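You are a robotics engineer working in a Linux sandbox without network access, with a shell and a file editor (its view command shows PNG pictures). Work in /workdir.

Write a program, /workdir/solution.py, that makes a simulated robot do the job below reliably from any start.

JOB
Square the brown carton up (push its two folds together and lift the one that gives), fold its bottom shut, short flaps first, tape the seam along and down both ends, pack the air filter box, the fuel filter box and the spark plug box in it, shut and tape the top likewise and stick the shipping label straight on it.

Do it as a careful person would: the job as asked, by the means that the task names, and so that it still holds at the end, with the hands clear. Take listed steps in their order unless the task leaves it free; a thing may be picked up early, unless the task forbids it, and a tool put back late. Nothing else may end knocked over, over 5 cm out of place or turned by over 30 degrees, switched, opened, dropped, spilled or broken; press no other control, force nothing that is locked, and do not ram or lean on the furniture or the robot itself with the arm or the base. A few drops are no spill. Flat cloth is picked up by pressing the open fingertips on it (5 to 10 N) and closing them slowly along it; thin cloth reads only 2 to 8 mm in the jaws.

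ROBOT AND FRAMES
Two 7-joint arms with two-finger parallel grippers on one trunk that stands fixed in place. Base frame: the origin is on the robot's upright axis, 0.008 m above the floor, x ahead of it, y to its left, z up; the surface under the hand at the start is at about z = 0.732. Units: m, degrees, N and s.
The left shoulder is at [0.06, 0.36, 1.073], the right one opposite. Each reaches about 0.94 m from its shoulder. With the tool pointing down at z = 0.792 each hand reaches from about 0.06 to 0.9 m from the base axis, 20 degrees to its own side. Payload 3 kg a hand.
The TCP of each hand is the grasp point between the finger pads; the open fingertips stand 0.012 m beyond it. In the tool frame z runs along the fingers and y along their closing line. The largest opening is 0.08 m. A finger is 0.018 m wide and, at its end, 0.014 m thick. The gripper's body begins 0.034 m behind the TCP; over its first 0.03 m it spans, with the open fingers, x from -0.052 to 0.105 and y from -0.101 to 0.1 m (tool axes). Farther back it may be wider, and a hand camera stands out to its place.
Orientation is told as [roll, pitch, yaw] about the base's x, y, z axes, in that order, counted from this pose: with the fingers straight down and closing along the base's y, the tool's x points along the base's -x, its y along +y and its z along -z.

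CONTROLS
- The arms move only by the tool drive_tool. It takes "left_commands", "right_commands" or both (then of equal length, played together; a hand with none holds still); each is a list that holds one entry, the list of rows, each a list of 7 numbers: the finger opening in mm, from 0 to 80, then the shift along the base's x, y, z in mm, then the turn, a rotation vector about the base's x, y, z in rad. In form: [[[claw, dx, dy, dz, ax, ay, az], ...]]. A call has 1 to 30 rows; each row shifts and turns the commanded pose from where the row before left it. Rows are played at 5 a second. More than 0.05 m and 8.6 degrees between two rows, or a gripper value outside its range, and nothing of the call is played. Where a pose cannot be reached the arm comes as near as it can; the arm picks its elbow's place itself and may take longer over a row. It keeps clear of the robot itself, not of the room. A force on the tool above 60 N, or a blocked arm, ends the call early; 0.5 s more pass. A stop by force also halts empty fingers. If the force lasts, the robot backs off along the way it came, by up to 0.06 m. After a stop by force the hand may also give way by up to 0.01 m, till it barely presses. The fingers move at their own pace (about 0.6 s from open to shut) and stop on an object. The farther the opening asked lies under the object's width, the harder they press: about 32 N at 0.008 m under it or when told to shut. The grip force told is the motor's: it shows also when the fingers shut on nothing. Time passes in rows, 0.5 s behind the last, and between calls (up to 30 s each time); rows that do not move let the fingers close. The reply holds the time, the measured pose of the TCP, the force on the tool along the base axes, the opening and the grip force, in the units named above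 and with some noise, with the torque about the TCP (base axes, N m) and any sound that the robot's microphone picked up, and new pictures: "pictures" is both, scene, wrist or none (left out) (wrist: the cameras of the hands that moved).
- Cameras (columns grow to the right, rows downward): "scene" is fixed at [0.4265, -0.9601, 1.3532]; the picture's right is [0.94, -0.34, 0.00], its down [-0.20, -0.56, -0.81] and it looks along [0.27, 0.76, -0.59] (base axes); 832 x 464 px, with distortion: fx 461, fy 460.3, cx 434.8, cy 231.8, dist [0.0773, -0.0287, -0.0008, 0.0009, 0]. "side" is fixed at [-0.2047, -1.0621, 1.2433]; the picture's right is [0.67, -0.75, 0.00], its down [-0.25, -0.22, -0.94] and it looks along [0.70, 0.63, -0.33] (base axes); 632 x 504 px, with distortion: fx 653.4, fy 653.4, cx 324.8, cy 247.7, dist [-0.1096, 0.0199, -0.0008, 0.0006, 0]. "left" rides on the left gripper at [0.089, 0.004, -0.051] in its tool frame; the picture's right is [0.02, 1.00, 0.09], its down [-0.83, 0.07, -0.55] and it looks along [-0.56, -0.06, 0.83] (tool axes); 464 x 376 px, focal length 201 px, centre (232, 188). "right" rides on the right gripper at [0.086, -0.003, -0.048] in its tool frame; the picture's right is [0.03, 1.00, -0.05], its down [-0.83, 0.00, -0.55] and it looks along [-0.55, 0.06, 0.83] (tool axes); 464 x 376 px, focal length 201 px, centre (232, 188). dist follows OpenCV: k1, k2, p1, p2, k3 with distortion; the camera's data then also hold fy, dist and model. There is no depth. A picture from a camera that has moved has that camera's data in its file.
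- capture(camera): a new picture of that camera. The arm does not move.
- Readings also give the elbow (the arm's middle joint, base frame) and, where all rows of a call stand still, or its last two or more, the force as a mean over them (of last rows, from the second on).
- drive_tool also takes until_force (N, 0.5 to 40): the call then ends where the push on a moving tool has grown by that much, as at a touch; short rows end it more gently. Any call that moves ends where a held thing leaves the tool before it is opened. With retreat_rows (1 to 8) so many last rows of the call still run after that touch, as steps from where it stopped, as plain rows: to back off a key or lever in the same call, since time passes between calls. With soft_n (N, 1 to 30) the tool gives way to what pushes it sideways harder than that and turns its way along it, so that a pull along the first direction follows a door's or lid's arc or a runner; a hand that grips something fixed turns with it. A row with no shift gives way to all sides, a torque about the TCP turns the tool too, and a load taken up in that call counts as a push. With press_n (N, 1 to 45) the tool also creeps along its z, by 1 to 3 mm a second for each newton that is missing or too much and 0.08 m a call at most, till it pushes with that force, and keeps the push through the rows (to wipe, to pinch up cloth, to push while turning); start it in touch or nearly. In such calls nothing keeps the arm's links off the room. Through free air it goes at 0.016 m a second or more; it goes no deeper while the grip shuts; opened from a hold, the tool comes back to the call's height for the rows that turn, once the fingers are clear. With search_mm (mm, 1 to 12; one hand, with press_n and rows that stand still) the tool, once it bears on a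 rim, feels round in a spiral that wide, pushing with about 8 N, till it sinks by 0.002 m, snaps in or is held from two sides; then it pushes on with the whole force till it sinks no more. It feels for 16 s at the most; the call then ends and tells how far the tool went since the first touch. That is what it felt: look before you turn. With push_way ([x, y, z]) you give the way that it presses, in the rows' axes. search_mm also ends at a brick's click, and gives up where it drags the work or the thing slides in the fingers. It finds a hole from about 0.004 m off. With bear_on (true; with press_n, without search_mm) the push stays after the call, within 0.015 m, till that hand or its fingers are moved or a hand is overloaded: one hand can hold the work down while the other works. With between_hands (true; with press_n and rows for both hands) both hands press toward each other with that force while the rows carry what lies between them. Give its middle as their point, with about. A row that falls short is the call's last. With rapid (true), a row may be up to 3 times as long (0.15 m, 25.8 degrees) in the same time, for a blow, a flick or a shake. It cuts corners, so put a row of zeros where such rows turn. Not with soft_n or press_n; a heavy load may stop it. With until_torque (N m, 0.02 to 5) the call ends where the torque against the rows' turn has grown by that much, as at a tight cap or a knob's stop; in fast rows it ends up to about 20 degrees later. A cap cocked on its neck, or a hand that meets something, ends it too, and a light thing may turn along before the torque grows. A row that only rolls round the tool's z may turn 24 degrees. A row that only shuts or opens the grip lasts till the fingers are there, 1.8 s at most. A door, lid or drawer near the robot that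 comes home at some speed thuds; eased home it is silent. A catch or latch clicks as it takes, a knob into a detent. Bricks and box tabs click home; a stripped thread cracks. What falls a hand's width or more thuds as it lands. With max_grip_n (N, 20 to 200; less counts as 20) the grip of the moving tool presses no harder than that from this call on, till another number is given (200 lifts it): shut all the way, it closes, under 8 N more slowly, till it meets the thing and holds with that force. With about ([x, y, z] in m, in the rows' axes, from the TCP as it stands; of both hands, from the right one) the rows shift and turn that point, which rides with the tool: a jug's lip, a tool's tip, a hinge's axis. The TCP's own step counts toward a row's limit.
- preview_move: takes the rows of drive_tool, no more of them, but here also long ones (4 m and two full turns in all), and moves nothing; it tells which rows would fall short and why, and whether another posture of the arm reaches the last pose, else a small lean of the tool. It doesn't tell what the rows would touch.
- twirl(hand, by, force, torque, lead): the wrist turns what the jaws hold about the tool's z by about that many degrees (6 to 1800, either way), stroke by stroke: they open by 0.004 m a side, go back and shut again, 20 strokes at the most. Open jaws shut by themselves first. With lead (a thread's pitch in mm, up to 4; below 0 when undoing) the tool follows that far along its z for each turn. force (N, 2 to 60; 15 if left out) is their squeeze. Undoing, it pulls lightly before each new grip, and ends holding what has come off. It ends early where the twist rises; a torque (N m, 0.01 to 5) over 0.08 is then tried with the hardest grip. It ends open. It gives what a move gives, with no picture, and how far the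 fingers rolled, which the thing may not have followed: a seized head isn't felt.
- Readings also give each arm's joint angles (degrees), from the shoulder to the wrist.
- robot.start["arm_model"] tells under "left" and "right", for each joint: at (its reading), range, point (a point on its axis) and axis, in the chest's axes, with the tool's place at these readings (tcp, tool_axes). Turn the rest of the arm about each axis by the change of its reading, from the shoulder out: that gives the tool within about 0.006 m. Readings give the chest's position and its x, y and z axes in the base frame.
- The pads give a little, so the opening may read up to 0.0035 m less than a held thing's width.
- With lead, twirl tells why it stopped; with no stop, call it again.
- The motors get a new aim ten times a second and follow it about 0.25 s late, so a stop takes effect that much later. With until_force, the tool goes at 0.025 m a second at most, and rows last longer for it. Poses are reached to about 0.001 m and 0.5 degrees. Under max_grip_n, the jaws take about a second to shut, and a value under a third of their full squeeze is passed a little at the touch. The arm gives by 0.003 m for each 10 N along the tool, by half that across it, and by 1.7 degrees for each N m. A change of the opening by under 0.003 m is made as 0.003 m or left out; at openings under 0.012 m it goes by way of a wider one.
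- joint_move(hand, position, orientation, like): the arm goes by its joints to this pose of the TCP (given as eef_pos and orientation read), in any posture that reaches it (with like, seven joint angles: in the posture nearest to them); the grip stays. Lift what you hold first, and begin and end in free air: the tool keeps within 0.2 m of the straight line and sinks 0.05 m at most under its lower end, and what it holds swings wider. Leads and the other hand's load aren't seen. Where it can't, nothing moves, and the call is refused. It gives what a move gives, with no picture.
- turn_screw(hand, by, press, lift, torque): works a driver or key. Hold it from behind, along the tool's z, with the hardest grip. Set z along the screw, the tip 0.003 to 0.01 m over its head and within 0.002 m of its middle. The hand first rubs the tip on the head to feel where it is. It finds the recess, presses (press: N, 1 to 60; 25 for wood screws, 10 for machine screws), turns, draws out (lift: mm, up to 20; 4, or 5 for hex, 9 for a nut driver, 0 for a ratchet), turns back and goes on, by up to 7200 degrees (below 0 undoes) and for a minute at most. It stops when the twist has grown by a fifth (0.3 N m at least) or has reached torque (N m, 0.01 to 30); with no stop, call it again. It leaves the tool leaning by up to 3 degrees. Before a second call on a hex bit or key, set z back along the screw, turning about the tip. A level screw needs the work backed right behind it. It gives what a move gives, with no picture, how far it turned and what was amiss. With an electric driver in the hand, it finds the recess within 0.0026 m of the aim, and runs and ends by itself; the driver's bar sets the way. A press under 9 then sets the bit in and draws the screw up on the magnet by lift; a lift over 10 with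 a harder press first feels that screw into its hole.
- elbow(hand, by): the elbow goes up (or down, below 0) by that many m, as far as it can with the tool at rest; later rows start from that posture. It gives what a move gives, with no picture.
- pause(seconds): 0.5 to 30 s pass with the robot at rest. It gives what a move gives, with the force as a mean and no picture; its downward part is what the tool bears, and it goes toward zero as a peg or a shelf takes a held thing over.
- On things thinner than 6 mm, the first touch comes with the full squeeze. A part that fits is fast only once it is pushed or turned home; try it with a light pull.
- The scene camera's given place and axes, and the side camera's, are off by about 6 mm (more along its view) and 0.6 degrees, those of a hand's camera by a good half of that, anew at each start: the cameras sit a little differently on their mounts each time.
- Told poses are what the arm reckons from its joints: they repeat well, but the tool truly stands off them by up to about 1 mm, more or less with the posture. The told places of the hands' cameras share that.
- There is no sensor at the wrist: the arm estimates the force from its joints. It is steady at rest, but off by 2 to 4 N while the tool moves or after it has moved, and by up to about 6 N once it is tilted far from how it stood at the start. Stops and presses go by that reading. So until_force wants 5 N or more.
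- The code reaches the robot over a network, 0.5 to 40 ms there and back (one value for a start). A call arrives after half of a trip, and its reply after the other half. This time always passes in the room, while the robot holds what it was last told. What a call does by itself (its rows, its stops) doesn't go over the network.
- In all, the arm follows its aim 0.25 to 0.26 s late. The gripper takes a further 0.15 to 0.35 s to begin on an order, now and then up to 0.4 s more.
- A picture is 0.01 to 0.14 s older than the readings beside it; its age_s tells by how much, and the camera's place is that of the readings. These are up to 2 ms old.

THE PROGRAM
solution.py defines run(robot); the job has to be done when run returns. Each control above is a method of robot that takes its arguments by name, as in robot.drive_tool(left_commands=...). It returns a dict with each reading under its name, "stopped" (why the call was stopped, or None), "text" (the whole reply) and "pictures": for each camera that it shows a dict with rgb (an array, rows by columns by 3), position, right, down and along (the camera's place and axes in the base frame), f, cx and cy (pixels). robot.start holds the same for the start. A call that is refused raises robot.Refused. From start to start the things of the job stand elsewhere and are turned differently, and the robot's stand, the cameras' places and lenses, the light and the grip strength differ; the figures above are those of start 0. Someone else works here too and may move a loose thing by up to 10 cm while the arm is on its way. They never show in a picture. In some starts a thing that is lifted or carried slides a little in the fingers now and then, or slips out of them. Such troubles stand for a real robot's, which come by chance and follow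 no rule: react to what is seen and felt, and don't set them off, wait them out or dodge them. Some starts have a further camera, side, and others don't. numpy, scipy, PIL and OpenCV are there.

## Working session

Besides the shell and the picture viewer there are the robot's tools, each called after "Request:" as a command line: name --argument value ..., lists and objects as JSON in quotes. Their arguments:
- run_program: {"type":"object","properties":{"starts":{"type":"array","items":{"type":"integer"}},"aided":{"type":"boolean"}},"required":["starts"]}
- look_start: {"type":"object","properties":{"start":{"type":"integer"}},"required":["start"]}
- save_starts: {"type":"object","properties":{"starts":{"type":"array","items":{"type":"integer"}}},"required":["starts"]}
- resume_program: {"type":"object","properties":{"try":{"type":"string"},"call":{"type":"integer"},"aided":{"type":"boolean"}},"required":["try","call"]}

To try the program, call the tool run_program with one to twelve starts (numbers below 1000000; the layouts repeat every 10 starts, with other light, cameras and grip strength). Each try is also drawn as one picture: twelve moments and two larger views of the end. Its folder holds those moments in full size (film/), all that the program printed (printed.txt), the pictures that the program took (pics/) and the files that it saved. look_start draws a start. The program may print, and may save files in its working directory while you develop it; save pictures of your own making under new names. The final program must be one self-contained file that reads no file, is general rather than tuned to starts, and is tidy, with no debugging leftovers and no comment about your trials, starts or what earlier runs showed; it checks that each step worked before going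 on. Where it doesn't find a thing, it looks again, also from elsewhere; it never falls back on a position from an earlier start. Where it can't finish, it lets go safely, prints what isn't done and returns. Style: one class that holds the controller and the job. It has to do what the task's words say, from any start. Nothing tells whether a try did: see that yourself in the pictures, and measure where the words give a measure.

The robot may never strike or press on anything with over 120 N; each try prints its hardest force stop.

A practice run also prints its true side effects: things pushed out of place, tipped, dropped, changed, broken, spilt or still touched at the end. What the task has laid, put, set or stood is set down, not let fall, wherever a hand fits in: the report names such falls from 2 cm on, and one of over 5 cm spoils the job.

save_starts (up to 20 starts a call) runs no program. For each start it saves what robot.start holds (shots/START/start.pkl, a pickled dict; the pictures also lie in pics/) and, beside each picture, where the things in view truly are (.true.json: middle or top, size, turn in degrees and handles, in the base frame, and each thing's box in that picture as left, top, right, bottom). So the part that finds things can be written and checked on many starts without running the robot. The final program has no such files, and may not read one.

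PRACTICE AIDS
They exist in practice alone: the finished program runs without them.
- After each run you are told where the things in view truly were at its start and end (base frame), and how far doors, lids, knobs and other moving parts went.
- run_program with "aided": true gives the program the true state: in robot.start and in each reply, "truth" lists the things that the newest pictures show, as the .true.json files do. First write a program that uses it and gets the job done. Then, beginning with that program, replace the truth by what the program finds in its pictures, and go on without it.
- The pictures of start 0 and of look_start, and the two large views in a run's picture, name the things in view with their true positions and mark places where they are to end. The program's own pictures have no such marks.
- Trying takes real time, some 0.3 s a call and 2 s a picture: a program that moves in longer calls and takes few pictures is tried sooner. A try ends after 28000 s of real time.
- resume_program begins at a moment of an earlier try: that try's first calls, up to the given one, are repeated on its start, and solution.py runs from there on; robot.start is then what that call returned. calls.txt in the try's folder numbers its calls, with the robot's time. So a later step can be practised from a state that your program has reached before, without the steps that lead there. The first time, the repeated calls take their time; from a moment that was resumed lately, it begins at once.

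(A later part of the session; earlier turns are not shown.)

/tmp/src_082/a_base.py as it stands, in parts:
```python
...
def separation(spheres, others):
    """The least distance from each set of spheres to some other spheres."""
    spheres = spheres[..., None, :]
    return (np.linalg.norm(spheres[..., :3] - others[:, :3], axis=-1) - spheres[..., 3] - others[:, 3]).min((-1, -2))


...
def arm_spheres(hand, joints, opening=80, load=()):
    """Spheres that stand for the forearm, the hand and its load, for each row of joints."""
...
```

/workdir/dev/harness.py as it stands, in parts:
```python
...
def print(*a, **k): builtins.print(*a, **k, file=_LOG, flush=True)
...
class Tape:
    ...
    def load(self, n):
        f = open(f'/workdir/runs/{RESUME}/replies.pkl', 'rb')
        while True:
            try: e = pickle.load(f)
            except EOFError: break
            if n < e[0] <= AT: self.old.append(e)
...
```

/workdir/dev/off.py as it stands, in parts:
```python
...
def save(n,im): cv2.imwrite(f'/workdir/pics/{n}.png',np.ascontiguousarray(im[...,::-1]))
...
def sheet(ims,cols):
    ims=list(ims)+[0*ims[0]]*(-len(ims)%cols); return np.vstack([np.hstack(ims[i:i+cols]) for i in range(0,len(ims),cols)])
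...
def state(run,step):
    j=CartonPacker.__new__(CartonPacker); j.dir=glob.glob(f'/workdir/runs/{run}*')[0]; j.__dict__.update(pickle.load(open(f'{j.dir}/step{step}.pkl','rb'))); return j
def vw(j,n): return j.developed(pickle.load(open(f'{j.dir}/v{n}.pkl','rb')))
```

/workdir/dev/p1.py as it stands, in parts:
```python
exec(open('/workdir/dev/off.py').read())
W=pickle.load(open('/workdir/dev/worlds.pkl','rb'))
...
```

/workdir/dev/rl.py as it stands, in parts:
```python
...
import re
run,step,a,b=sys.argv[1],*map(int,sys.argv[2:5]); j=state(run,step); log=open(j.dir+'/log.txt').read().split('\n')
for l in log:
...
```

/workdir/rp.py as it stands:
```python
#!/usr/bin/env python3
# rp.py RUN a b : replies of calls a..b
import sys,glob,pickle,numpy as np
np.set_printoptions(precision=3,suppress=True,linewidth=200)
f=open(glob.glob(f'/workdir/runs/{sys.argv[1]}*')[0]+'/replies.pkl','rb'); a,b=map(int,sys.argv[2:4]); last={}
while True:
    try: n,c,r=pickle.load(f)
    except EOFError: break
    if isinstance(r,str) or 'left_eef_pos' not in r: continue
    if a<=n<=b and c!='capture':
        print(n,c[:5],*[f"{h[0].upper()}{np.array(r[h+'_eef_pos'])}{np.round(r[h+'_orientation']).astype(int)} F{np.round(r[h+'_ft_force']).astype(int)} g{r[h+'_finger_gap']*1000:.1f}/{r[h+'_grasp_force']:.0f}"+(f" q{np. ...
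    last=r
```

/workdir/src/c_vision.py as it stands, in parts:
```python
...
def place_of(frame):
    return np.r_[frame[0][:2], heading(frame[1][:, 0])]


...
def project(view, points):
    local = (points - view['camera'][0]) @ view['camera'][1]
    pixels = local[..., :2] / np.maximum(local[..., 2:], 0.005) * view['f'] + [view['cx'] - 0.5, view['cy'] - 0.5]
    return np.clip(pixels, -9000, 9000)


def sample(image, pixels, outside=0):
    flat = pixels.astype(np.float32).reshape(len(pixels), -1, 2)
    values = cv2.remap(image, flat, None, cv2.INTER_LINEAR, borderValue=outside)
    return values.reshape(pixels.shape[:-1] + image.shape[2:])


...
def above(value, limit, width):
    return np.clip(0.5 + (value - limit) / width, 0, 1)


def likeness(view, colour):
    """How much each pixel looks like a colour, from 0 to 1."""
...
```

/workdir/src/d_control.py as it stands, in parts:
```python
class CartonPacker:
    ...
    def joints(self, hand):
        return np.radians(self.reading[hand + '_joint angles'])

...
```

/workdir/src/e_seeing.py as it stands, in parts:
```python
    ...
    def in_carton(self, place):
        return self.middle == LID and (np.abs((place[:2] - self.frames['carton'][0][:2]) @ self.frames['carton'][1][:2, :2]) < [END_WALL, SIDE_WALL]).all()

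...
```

View /workdir/pics/a.png

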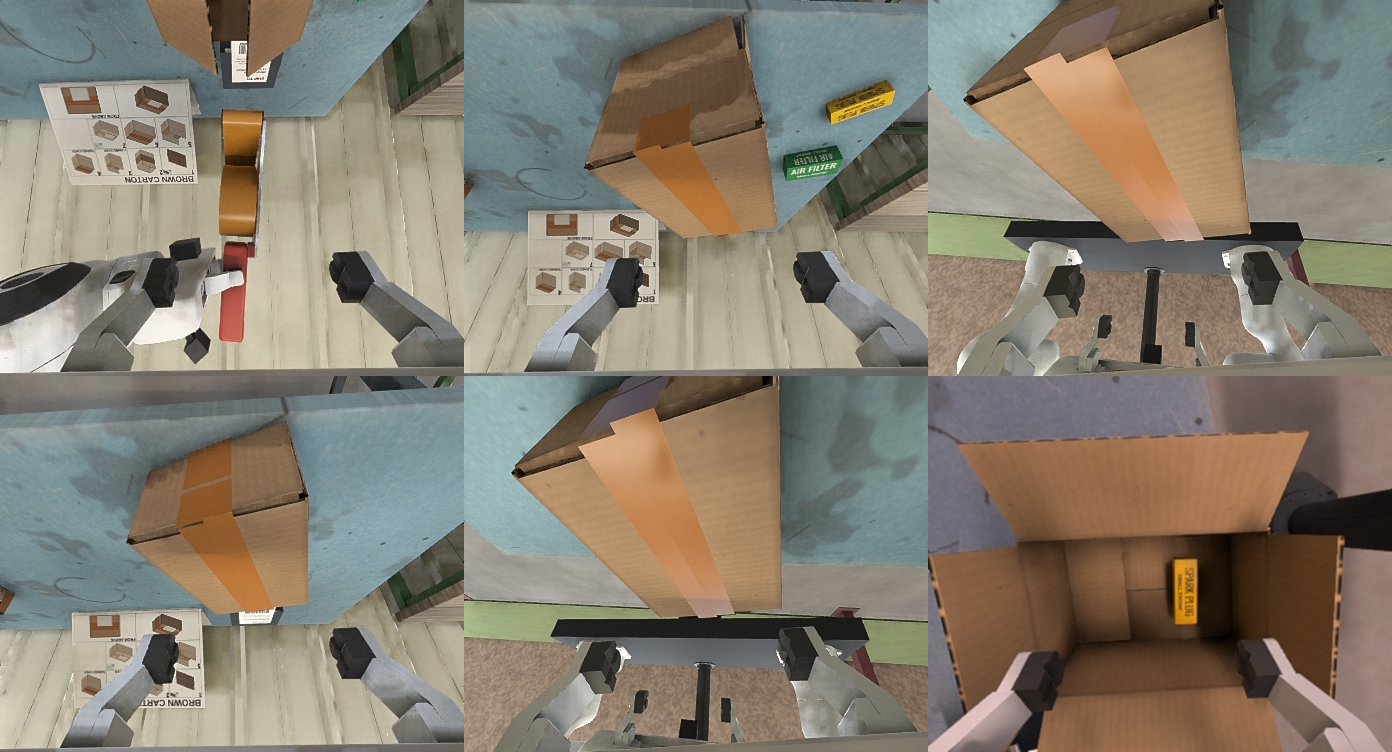

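```bash
cd /workdir && sed -n '1,48p;56,298p' src/c_vision.py
```

```text
# ---------------------------------------------------------------- shapes, as lists of boxes

def level_frame(x, y, yaw, z):
    return np.array([x, y, z]), joint_turn(np.radians(yaw), 2)


def place_of(frame):
    return np.r_[frame[0][:2], heading(frame[1][:, 0])]


def carton_tube(angle, upper, lower):
    """Walls and flaps round the z axis. The flaps' angles go: long at -y, short at +x, long at +y, short at -x."""
    ahead = np.array([cos(angle), sin(angle), 0])
    corner, panels = -LENGTH / 2 * X - WIDTH / 2 * ahead, []
    for i, (along, size) in enumerate(((X, LENGTH), (ahead, WIDTH), (-X, LENGTH), (-ahead, WIDTH))):
        out, crease = np.array([along[1], -along[0], 0]), SHORT_CREASE if i % 2 else LONG_CREASE
        middle = corner + size / 2 * along + CARD / 2 * out
        panels.append((middle, np.array([along, out, Z]).T, np.array([size / 2, CARD / 2, crease])))
        for up, folded in ((Z, upper[i]), (-Z, lower[i])):
            span, face = cos(folded) * up - sin(folded) * out, cos(folded) * out + sin(folded) * up
            panels.append((middle + crease * up + FLAP / 2 * span, np.array([along, face, span]).T,
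                           np.array([size / 2 - 0.003 * (i % 2), CARD / 2, FLAP / 2])))
        corner = corner + size * along
    return panels


def lying_carton(angle):
    frame = WIDTH / 2 * (cos(angle) * X + sin(angle) * Z) + CARD * Z, turn(X, 90)
    return [within(frame, panel) for panel in carton_tube(angle, [0] * 4, [0] * 4)]


def standing_carton(middle, angle, flaps):
    """The height of its middle tells how it stands: on its open top flaps, on its far end or on its bottom."""
    frame = middle * Z, turn(Y, 90 * (middle == ON_END))
    return [within(frame, panel) for panel in carton_tube(angle, flaps, [90 * (middle == LID)] * 4)]


def block(size, x=0.0, y=0.0, base=0.0):
    return np.array([x, y, base + size[2] / 2]), np.eye(3), np.array(size) / 2


def drum(middle, radius, half, count=8):
    size = np.array([radius, radius * np.tan(np.pi / 2 / count), half])
    return [(middle, turn(Z, 180 * i / count), size) for i in range(count)]


LABEL_SHEET, HANGING_LABEL = block(LABEL + 0.0002 * Z), block((0.08, LABEL[1], 0.1), -0.017, base=-0.1)
WAITING_LABEL = shifted(LABEL_SHEET, (FEEDER[2] - 0.0005) * Z)
FEEDER_BODY = block(FEEDER, LABEL_OVERHANG)
LABEL_PLACE = 0.025 * Y + 2 * LID * Z, np.eye(3)
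PEELING_ROOM = block((0.17, 0.07, 0.1), -LABEL[0] / 2 - 0.085)
BOARD_FACE = within((0 * X, turn(Y, 30)), block((0.004, 0.42, 0.32)))
FLAT_CARTON = block((LENGTH + WIDTH, 2 * ON_FLAPS, 0.012), WIDTH / 2)


# ---------------------------------------------------------------- the room that work takes
# Each is told by its outermost poses, the spheres round what is moved, and the box that the table has to bear.

def squaring_work():
    folds = {'left': [at_fold(-1, 15, x, 0.0035) for x in (-0.145, -0.1)],
             'right': [at_fold(1, 15, 0.28, 0.007)] + [at_lifted_fold(angle, 0, 0) for angle in (50, 90, 135)]}
    clamp = clamping_paths(X, ON_END, [(ON_SIDE * Z, 20, 0.03), (ON_SIDE * Z, 20, -0.01), (0.17 * Z, 0, 0)])
    return joined(folds, clamp), filled(block((0.49, 2 * ON_FLAPS, 0.03), 0.02)), block((LENGTH + WIDTH, 0.17, 0), WIDTH / 2)


def closing_work():
    paths = [clamping_paths(-Y, ON_SIDE, [(ON_FLAPS * Z, 45, 0.03), (0.185 * Z, 0, 0), (ON_END * Z, -45, 0.03),
                                          (ON_END * Z - 0.035 * X, 60, 0.03), (0.087 * Z, -30, 0.03)])]
    crosswise = 0 * X, turn(Z, -QUARTER_TURN)
    paths.append(placed(crosswise, clamping_paths(X, ON_END, [(0.17 * Z, -50, 0), (ON_FLAPS * Z, -70, 0.03)])))
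    paths += [pinching_paths(0, 0), placed(crosswise, pinching_paths(0, 0))]
    stowing = shifted(packing_poses('spark plug box', 'left', 0.01, 0)[-1], 0.012 * X)
    paths.append({'left': [within(stowing, box_grip(GOODS['spark plug box'], 1))]})
    room = [within((0 * X, turn(Z, -yaw)), block((2 * ON_END, 2 * ON_SIDE, 0.02), base=0.03)) for yaw in np.linspace(0, QUARTER_TURN, 4)]
    for middle in (ON_FLAPS, LID):
        guns = [gun_at(middle, *stage) for stage in ((0.15, 0.03, 96), (0.145, -0.05, 96), (0.02, 0.009, 96), (-0.05, 0.006, 40),
                                                     (-0.131, 0, 40), (-0.122, -0.045, 40), (-0.15, -0.045, 58))]
        room += [within(guns[1], box) for box in GUN_BODY[1:3]]
        paths += [long_flap_paths(middle, [(-0.012, 0.09, 20), pulling_out(85), (0.09, 0.018, 45), pushing_in(100)]),
                  short_flap_paths(middle, [(0, 0.085, 0.008), (0, 0.05, 0.008), (90, 0.03, 0), (160, 0.03, 0)]),
                  {'right': [within(gun, gun_grip()) for gun in guns], 'left': [on_lid(middle, -0.08, 0, 0), on_lid(middle, 0.04, 0.05, 0, 26)]}]
    return joined(*paths), np.vstack([filled(box) for box in room]), block((LENGTH, WIDTH, 0))


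def labelling_work():
    paths = placed(LABEL_PLACE, {hand: [*laying_path(SIDE[hand]), pinning(hand, 0)] for hand in HANDS})
    return paths, filled(block((LENGTH, WIDTH, 0.05))), block((LENGTH, WIDTH, 0))


# ---------------------------------------------------------------- pictures
# A view is a picture with its camera's pose, its tones (warmth, greenness, lightness) and the mask of
# what the robot doesn't hide. Maps lie on the table's plane.

CELL = 0.004
GRID = np.stack(np.meshgrid(np.arange(0.3, 1.3, CELL), np.arange(-1.2, 0.7, CELL), [0.0], indexing='ij'), -1)[:, :, 0]
CORNERS = np.array(list(itertools.product((-1.0, 1.0), repeat=3)))
EDGES = [(a, b) for a, b in itertools.combinations(CORNERS, 2) if (a != b).sum() == 1]


def camera_pose(picture):
    return np.array(picture['position']), aim(picture['along'], np.array(picture['right']))


def project(view, points):
    local = (points - view['camera'][0]) @ view['camera'][1]
    pixels = local[..., :2] / np.maximum(local[..., 2:], 0.005) * view['f'] + [view['cx'] - 0.5, view['cy'] - 0.5]
    return np.clip(pixels, -9000, 9000)


def sample(image, pixels, outside=0):
    flat = pixels.astype(np.float32).reshape(len(pixels), -1, 2)
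    values = cv2.remap(image, flat, None, cv2.INTER_LINEAR, borderValue=outside)
    return values.reshape(pixels.shape[:-1] + image.shape[2:])


def corners(box):
    return box[0] + CORNERS * box[2] @ box[1].T


def rays_meet(view, pixels, boxes):
    eye, axes = view['camera']
    rays = np.column_stack([(pixels - [view['cx'] - 0.5, view['cy'] - 0.5]) / view['f'], np.ones(len(pixels))]) @ axes.T
    met = np.zeros(len(pixels), bool)
    for middle, box_axes, half in boxes:
        origin, way = (eye - middle) @ box_axes, rays @ box_axes + 1e-12
        a, b = (-half - origin) / way, (half - origin) / way
        met |= np.maximum(np.minimum(a, b).max(1), 0) < np.maximum(a, b).min(1)
    return met


def tones(rgb):
    red, green, blue = np.log(cv2.GaussianBlur(rgb.astype(np.float32), (0, 0), 0.8) + 6).transpose(2, 0, 1)
    return np.dstack([red - blue, green - (red + blue) / 2, (red + green + blue) / 3])


def above(value, limit, width):
    return np.clip(0.5 + (value - limit) / width, 0, 1)


def likeness(view, colour):
    """How much each pixel looks like a colour, from 0 to 1."""
    warm, green, light = view['tones'].transpose(2, 0, 1)
    tests = {
        'table': lambda: above(-0.1, warm, 0.14) * above(light, -0.6, 0.2),
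        'card': lambda: above(warm, 0.38, 0.2) * above(green, -0.22, 0.1),
        'tape': lambda: above(warm, 0.83, 0.2),
        'red': lambda: above(warm, 0.45, 0.3) * above(-0.22, green, 0.15),
        'white': lambda: above(light, 0.1, 0.3) * above(0.4, np.abs(warm - 0.1), 0.15),
        'pale': lambda: above(warm, -0.08, 0.14) * above(0.45, warm, 0.15) * above(light, -0.4, 0.3),
        'dark': lambda: above(-0.3, light, 0.3) * above(0.45, np.abs(warm + 0.1), 0.15),
        'spark plug box': lambda: above(warm, 0.5, 0.3) * above(green - 0.12 * warm, 0.14, 0.12),
        'air filter box': lambda: above(0.3, warm, 0.2) * above(green, 0.26, 0.15),
        'fuel filter box': lambda: above(-0.6, warm + 0.7 * green, 0.25),
    }
    return tests[colour]().astype(np.float32)


def unhidden(view, other_arm):
    """The mask of the pixels that neither the camera's own hand nor the other arm hides."""
    mask = np.ones(view['rgb'].shape[:2], np.uint8)
    half = view['gap'] / 2
    parts = [corners(block((0.056, 0.21, 0.02), base=-0.055))]
    for side in (-1, 1):
        tip = corners(block((0.019, 0.015, 0.022), y=side * (half + 0.007), base=-0.01))
        parts.append(np.vstack([tip, corners(block((0.024, 0.022, 0.016), y=side * (half + 0.017), base=-0.04))]))
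    for part in parts:
        pixels = project(view, view['tool'][0] + part @ view['tool'][1].T)
        cv2.fillConvexPoly(mask, cv2.convexHull(pixels.astype(np.int32)), 0)
    for sphere in other_arm:
        offset = sphere[:3] - view['camera'][0]
        depth = offset @ view['camera'][1][:, 2]
        if depth > 0.45 * np.linalg.norm(offset):
            radius = 1.15 * view['f'] * sphere[3] * np.linalg.norm(offset) / depth ** 2
            cv2.circle(mask, project(view, sphere[:3]).astype(int).tolist(), int(radius), 0, -1)
    return cv2.erode(mask, np.ones((15, 15), np.uint8)).astype(np.float32)


def footprints(views, colour, levels):
    """A map from -1 to 1 of where the colour shows at all the given levels; 0 where nothing is seen."""
    total, count = 0, 0
    for view in views:
        like = cv2.morphologyEx(likeness(view, colour), cv2.MORPH_CLOSE, np.ones((5, 5), np.uint8))
        pixels = [project(view, GRID + level * Z) for level in levels]
        seen = np.min([sample(view['free'], p) for p in pixels], axis=0)
        total = total + seen * (2 * np.min([sample(like, p) for p in pixels], axis=0) - 1)
        count = count + seen
    return (total / np.maximum(count, 1)).astype(np.float32)


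def stencil(boxes, yaw, grow=0.0):
    """The boxes' footprint, turned and grown, as a map round their frame's origin."""
    reach = int(max(np.linalg.norm(corners(box)[:, :2], axis=1).max() for box in boxes) / CELL) + 9
    cells = np.stack(np.meshgrid(*[np.arange(-reach, reach + 1) * CELL] * 2, [0], indexing='ij'), -1)[:, :, 0]
    cells = cells @ turn(Z, yaw)
    inside = [(np.abs((cells - middle * LEVEL) @ axes) <= half + grow)[..., :2].all(-1) for middle, axes, half in boxes]
    return np.any(inside, axis=0).astype(np.float32)


def mean_under(chart, weights):
    return cv2.filter2D(chart, -1, weights / weights.sum(), borderType=cv2.BORDER_CONSTANT)


def stands_out(chart, boxes, yaw):
    """For each place on a map, how well the boxes' footprint fits there, up to 1."""
    inside = stencil(boxes, yaw)
    return (mean_under(chart, inside) - mean_under(chart, stencil(boxes, yaw, 0.016) - inside)) / 2


def best_place(score, yaws):
    """The x, y and yaw where a map that depends on the yaw is highest, and its value there."""
    charts = np.array([score(yaw) for yaw in yaws])
    k, i, j = np.unravel_index(charts.argmax(), charts.shape)
    return [*GRID[i, j, :2], yaws[k]], charts[k, i, j]


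def outline_points(boxes, owner, local):
    middles, axes, halves = (np.array(part)[owner] for part in zip(*boxes))
    return middles + np.einsum('nij,nj->ni', axes, local * halves)


def outline_matches(view, boxes, colour, reach):
    """Points on the boxes' outline with the picture's nearest fitting edge, and how many points are in view."""
    owner, local, ahead = [], [], []
    for (i, box), (a, b) in itertools.product(enumerate(boxes), EDGES):
        count = int(np.linalg.norm((b - a) * box[2]) / 0.006)
        for share in (np.arange(count) + 0.5) / max(count, 1):
            owner.append(i)
            local.append(a + (b - a) * share)
            ahead.append(a + (b - a) * (share + 0.001))
    owner, local = np.array(owner * 2), np.array(local * 2)
    pixels = project(view, outline_points(boxes, owner, local))
    normal = unit(project(view, outline_points(boxes, owner, np.array(ahead * 2))) - pixels + 1e-9)[:, ::-1] * [1, -1]
    normal[len(normal) // 2:] *= -1
    keep = np.minimum(sample(view['free'], pixels - 3 * normal), sample(view['free'], pixels + 3 * normal)) > 0.99
    for offset, wanted in ((0.05, False), (3, False), (-2, True)):
        keep[keep] = rays_meet(view, (pixels + offset * normal)[keep], boxes) == wanted
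    owner, local, pixels, normal = owner[keep], local[keep], pixels[keep], normal[keep]
    if not keep.any():
        return owner, local, pixels, normal, 0
    steps = np.arange(-reach - 3, reach + 3.1, 0.5)
    lines = pixels[:, None] + steps[:, None] * normal[:, None]
    aside = normal[:, None, ::-1] * [1, -1]
    profile = np.mean([sample(view['smooth'], lines + k * aside) for k in (-1, 0, 1)], axis=0)
    slope = np.linalg.norm(ndimage.gaussian_filter1d(profile, 1.2, axis=1, order=1), axis=-1)
    like = sample(likeness(view, colour), lines)
    drop = np.roll(like, 5, axis=1) - np.roll(like, -5, axis=1)
    peak = (slope >= np.roll(slope, 1, axis=1)) & (slope > np.roll(slope, -1, axis=1)) & (np.abs(steps) <= reach)
    merit = peak * (drop > 0.3) * (sample(view['free'], lines) > 0.99) * drop * slope / (1 + (steps / reach) ** 2)
    rows = np.flatnonzero(merit.max(1) > 0)
    best = merit[rows].argmax(1)
    before, at, after = (slope[rows, best + k] for k in (-1, 0, 1))
    found = steps[best] + 0.25 * (before - after) / (before - 2 * at + after - 1e-9)
    return owner[rows], local[rows], pixels[rows] + found[:, None] * normal[rows], normal[rows], len(pixels)


def corrected(told, error):
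    return within(told, (error[:3], Rotation.from_rotvec(error[3:]).as_matrix()))


def fit_outline(views, shape, colour, guess, spread, reaches=(12, 7, 4, 3), camera=None):
    """Fits shape(values), a list of boxes, to the views; camera(view, values) may move their cameras too.

    Returns the values, the share of the outline that was found, and how unsure each value remains.
    """
    guess, spread = np.array(guess, float), np.array(spread, float)

    def seen(scaled):
        values = guess + scaled * spread
        return shape(values), [dict(view, camera=camera(view, values)) if camera else view for view in views]

    def misses(scaled):
        boxes, moved = seen(scaled)
        return np.concatenate([((project(view, outline_points(boxes, owner, local)) - pixels) * normal).sum(1)
                               for view, (owner, local, pixels, normal, _) in zip(moved, matches)])

    scaled, stiffness = np.zeros(len(guess)), np.eye(len(guess))
    for reach in reaches:
        boxes, moved = seen(scaled)
        matches = [outline_matches(view, boxes, colour, reach) for view in moved]
        miss = misses(scaled)
        slopes = np.array([(misses(scaled + 0.001 * e) - miss) / 0.001 for e in np.eye(len(guess))]).T
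        change = 0 * scaled
        for softness in np.geomspace(reach, reach / 4, 6):
            weighted = slopes.T / (1 + ((miss + slopes @ change) / softness) ** 2) ** 2 / 4
            stiffness = weighted @ slopes + np.eye(len(guess))
            change = -np.linalg.solve(stiffness, weighted @ miss + scaled)
        scaled = scaled + change
    share = (np.abs(misses(scaled)) < 2).sum() / max(sum(match[-1] for match in matches), 15)
    return guess + scaled * spread, share, spread * np.sqrt(np.diag(np.linalg.inv(stiffness)))
```

```bash
cd /workdir && cat > /tmp/a.py <<'EOF'
exec(open('dev/off.py').read())
import re
ims=[]
for run in ('083_start28','083_start29','084_start24','084_start27','084_start31'):
    k=state(run,13); log=open(k.dir+'/log.txt').read()
    n=int(re.findall(r'\[(\d+)\] spark ',log[log.index('release spa',log.index('STEP 12')):])[0]); v=vw(k,n)
    b=k.boxes['spark plug box'][0]; p=project(v,b[0]).astype(int)
    def at(x,y,z): return sample(v['tones'],project(v,(b[0]+b[1]@(np.array([x,y,z])*b[2]))[None]))[0].round(2)
    print(run,n,'share',round(k.fit('spark plug box',[v],place_of(k.frames['spark plug box']))[0],2),'box',at(.85,.6,1),at(-.85,-.6,1),'around',at(0,2.2,0),at(0,-2.2,0),at(1.3,0,0),at(-1.3,0,0))
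    c=lambda im: cv2.resize(im[p[1]-60:p[1]+60,p[0]-45:p[0]+45],None,fx=3,fy=3)
    ims+=[np.vstack([c(v['rgb']),c(np.dstack([likeness(v,'spark plug box')*255]*3).astype(np.uint8))])]
save('a',sheet(ims,5))
EOF
python3 /tmp/a.py
```

```text
Traceback (most recent call last):
  File "/tmp/a.py", line 9, in <module>
    print(run,n,'share',round(k.fit('spark plug box',[v],place_of(k.frames['spark plug box']))[0],2),'box',at(.85,.6,1),at(-.85,-.6,1),'around',at(0,2.2,0),at(0,-2.2,0),at(1.3,0,0),at(-1.3,0,0))
                              ~~~~~^^^^^^^^^^^^^^^^^^^^^^^^^^^^^^^^^^^^^^^^^^^^^^^^^^^^^^^^^^^
  File "<string>", line 1020, in fit
  File "<string>", line 955, in model
IndexError: index 1 is out of bounds for axis 0 with size 1
```

View /workdir/pics/a.png

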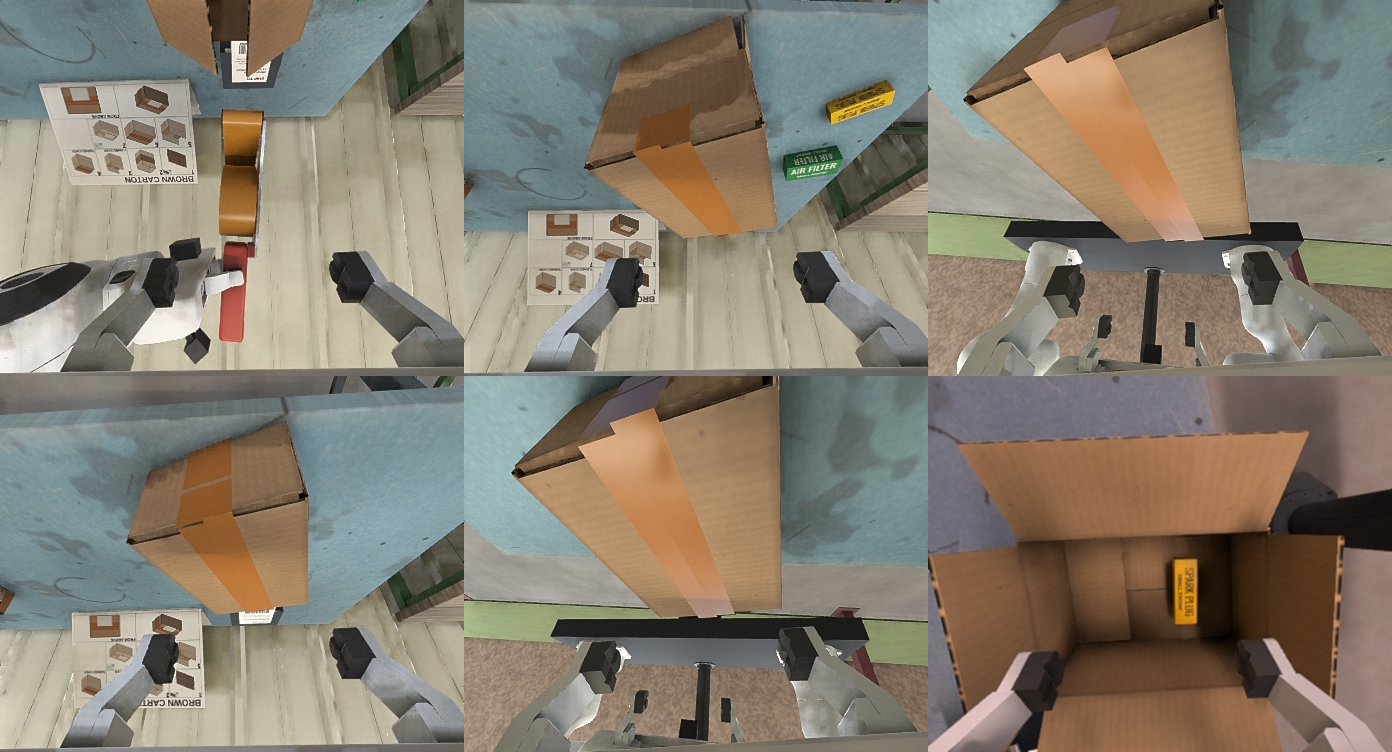

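```bash
cd /workdir && sed -i "s/    k=state(run,13);/    k=state(run,13); k.forms['spark plug box']=np.r_[k.forms['spark plug box'],0][:2];/" /tmp/a.py && sed -i 's/fx=3,fy=3/fx=2,fy=2/' /tmp/a.py && python3 /tmp/a.py && cp pics/a.png pics/b.png
```

```text
083_start28 355 share 0.57 box [ 1.02  0.31 -0.3 ] [ 1.57  0.57 -0.19] around [ 0.55  0.07 -0.4 ] [ 0.81  0.16 -1.52] [ 0.53  0.06 -0.42] [ 0.54  0.08 -0.5 ]
083_start29 365 share 0.98 box [ 2.03  0.77 -0.22] [ 1.26  0.42 -0.12] around [ 1.09  0.11 -1.95] [ 0.48  0.03 -0.64] [ 0.51  0.02 -0.87] [ 0.51  0.08 -1.06]
084_start24 349 share 0.5 box [ 2.4   0.95 -0.28] [ 1.84  0.68 -0.1 ] around [ 1.49  0.32 -1.9 ] [ 0.55  0.08 -0.52] [ 0.62  0.11 -0.62] [ 0.53  0.09 -0.64]
084_start27 363 share 0.85 box [1.15 0.33 0.07] [ 1.61  0.52 -0.02] around [ 0.52  0.06 -0.5 ] [ 1.06  0.17 -1.68] [ 0.62  0.14 -0.93] [ 0.51  0.07 -0.85]
084_start31 400 share 0.67 box [ 2.12  0.69 -0.46] [ 0.97  0.22 -0.17] around [ 0.77  0.04 -1.11] [ 0.93  0.03 -1.68] [ 0.69  0.04 -0.85] [ 0.71  0.04 -0.97]
```

View /workdir/pics/b.png

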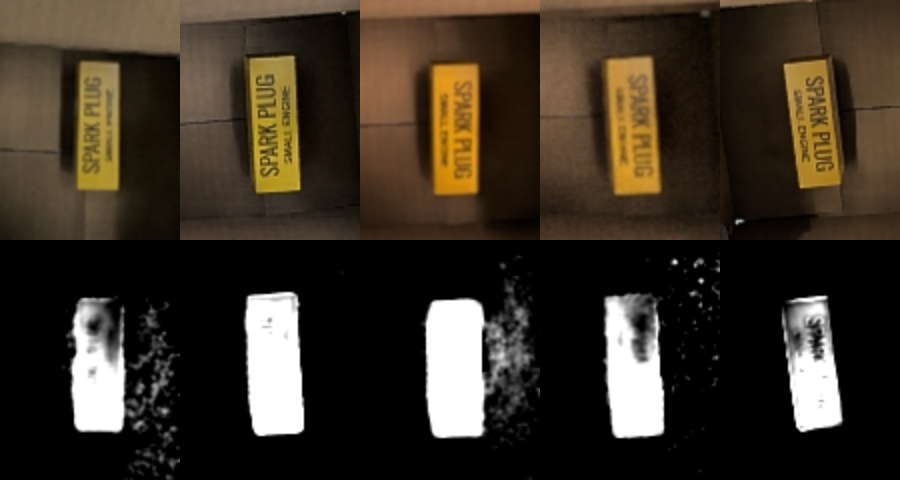

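```bash
cd /workdir && cat > /tmp/a.py <<'EOF'
exec(open('dev/off.py').read())
import re
old=likeness
def mk(th,li):
    def f(view,colour):
        warm,green,light=view['tones'].transpose(2,0,1)
        return (above(warm,0.5,0.3)*above(green-0.12*warm,th,0.12)*above(light,li,0.4)).astype(np.float32)
    return f
cases=[]
for run in ('083_start28','083_start29','084_start24','084_start27','084_start31','084_start32','084_start20'):
    d=glob.glob(f'runs/{run}')[0]; step=0
    for l in open(d+'/log.txt'):
        if l.startswith('STEP'): step=int(l.split()[1])
        m=re.match(r'  \[\d+\] spark  v(\[.*?\]) \[.*?\] \[(.*?)\]',l)
        if m and step:
            k=state(run,step); k.forms['spark plug box']=np.r_[k.forms['spark plug box'],0][:2]; p=np.array(m[2].split(),float)
            cases.append((run[-2:],k,[vw(k,n) for n in eval(m[1])],p))
print('        ',*[f"{c[0]}{'i' if c[1].in_carton(c[3]) else ' '}" for c in cases])
for th,li in ((0.14,-9),(0.14,-1.2),(0.11,-1.2),(0.11,-1.0),(0.09,-1.1)):
    likeness=mk(th,li)
    print(th,li,*[f"{min(k.fit('spark plug box',V,p)[0],.99)*100:3.0f}" for _,k,V,p in cases])
EOF
python3 /tmp/a.py
```

```text
         28  28  28  28  28  28i 29  29  29  29  29  29i 24  24  24  24  24i 27  27  27  27  27  27  27  27i 31  31  31  31  31  31i 32  32  32 
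0.14 -9  84  95  99  99  90  52  90  99  99  89  99  98  87  99  99  99  66  86  99  99  96  96  85  74  76  95  99  95  58  99  71  89  99  99
0.14 -1.2  84  95  98  98  90  81  90  99  99  89  99  99  87  99  99  99  67  86  99  99  96  96  85  65  85  95  99  95  58  99  67  89  99  99
0.11 -1.2  86  98  98  99  95  83  90  99  99  89  99  99  93  99  99  99  67  86  99  99  96  96  90  78  93  95  99  99  60  99  71  96  99  99
0.11 -1.0  86  88  98  98  93  83  91  99  99  86  99  99  87  99  95  99  67  86  99  99  96  96  90  71  99  94  99  99  60  99  71  96  99  99
0.09 -1.1  90  95  98  99  95  88  91  99  99  90  99  99  94  99  99  99  67  88  99  99  96  99  98  71  96  95  99  99  60  99  74  98  99  99
```

```bash
cd /workdir && ./rp.py 084_start31 581 590 q; cat > /tmp/a.py <<'EOF'
exec(open('dev/off.py').read())
import re
for run in ('083_start28','083_start29','084_start24','084_start27','084_start31'):
    j=state(run,20); f=open(j.dir+'/replies.pkl','rb'); out=[]
    while True:
        try: n,c,r=pickle.load(f)
        except EOFError: break
        if c=='drive_tool' and not isinstance(r,str):
            j.reading=r; d=separation(arm_spheres('left',j.joints('left')[None],j.gap('left')*1000),arm_spheres('right',j.joints('right')[None],j.gap('right')*1000)[0])[0]
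            if d<0.045 or 'other arm' in r['text']: out.append(f"{n}:{d*1000:.0f}"+'!'*('other arm' in r['text']))
    print(run,j.n,list(j.held),np.sign(list(j.held.values())[0][1][1][1,0]),*out)
EOF
python3 /tmp/a.py
```

```text
581 drive L[0.696 0.18  1.039][ -1 -24 -78] F[-1  0  0] g80.0/0 q[  6  17   6 104  26  54 -82] R[0.654 0.085 0.884][ 50   0 -82] F[ 1  1 -2] g0.3/22 q[  31   39    7   98  -99   25 -155] 
582 joint L[0.74  0.197 0.904][  20    0 -172] F[0 0 0] g80.0/0 q[   9   35    2   96   25   46 -179] 
583 drive L[0.74  0.197 0.904][  20    0 -172] F[ 0 -1  0] g0.0/17 q[   9   35    2   96   25   46 -180] 
584 drive L[0.741 0.098 0.904][  20    0 -172] F[1 0 0] g0.0/17 q[  15   39    4   90   22   45 -170] 
585 drive L[0.741 0.097 0.864][  20    0 -172] F[-1  0  9] g0.0/17 q[ -16   53   42   90  -21   41 -146] 
586 drive R[0.654 0.085 0.884][ 50   0 -82] F[ 2  0 -3] g16.2/0 q[  31   39    7   98  -99   25 -155] 
587 drive R[0.652 0.085 0.884][ 50   0 -82] F[ 2  0 -3] g16.2/0 q[  31   39    7   98  -99   25 -154] 
588 drive L[0.741 0.097 0.868][  20    0 -172] F[ 1 -2  4] g19.4/0 q[ -16   52   42   90  -21   41 -146] 
589 drive L[0.739 0.112 0.916][  20    0 -172] F[ 1  0 -1] g20.0/0 q[ -20   47   46   92  -18   45 -147] 
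590 drive R[0.622 0.081 0.929][ 50   0 -82] F[ 0  0 -4] g16.2/0 q[  31   30    8  106  -96   26 -157] 
083_start28 501 ['right'] -1.0 213:19 214:28 226:23 261:21 384:41 385:40 386:39 387:40 407:31 419:22 454:21 509:30 510:9 511:11 512:10 513:35
083_start29 501 ['left'] 1.0 222:44 224:8 225:34 237:25 270:22 418:17 419:27 431:22 464:22 510:-2 511:17 512:18 513:28
084_start24 497 ['left'] -1.0 194:40 196:11 197:33 209:25 242:20 410:45 412:16 413:41 425:24 458:22 496:30 507:-2 508:6 509:6 510:20
084_start27 522 ['left'] 1.0 203:41 205:9 206:32 218:23 270:21 437:45 439:18 440:26 452:21 485:21 531:-3 532:9 533:9 534:31
084_start31 574 ['right'] 1.0 200:6 201:34 213:23 302:21 453:13 454:42 466:23 501:20 540:-5! 541:8 542:-5 543:-5! 544:10 545:-1 546:2 579:6 584:6 585:25 586:25 587:26! 588:26 589:12
```

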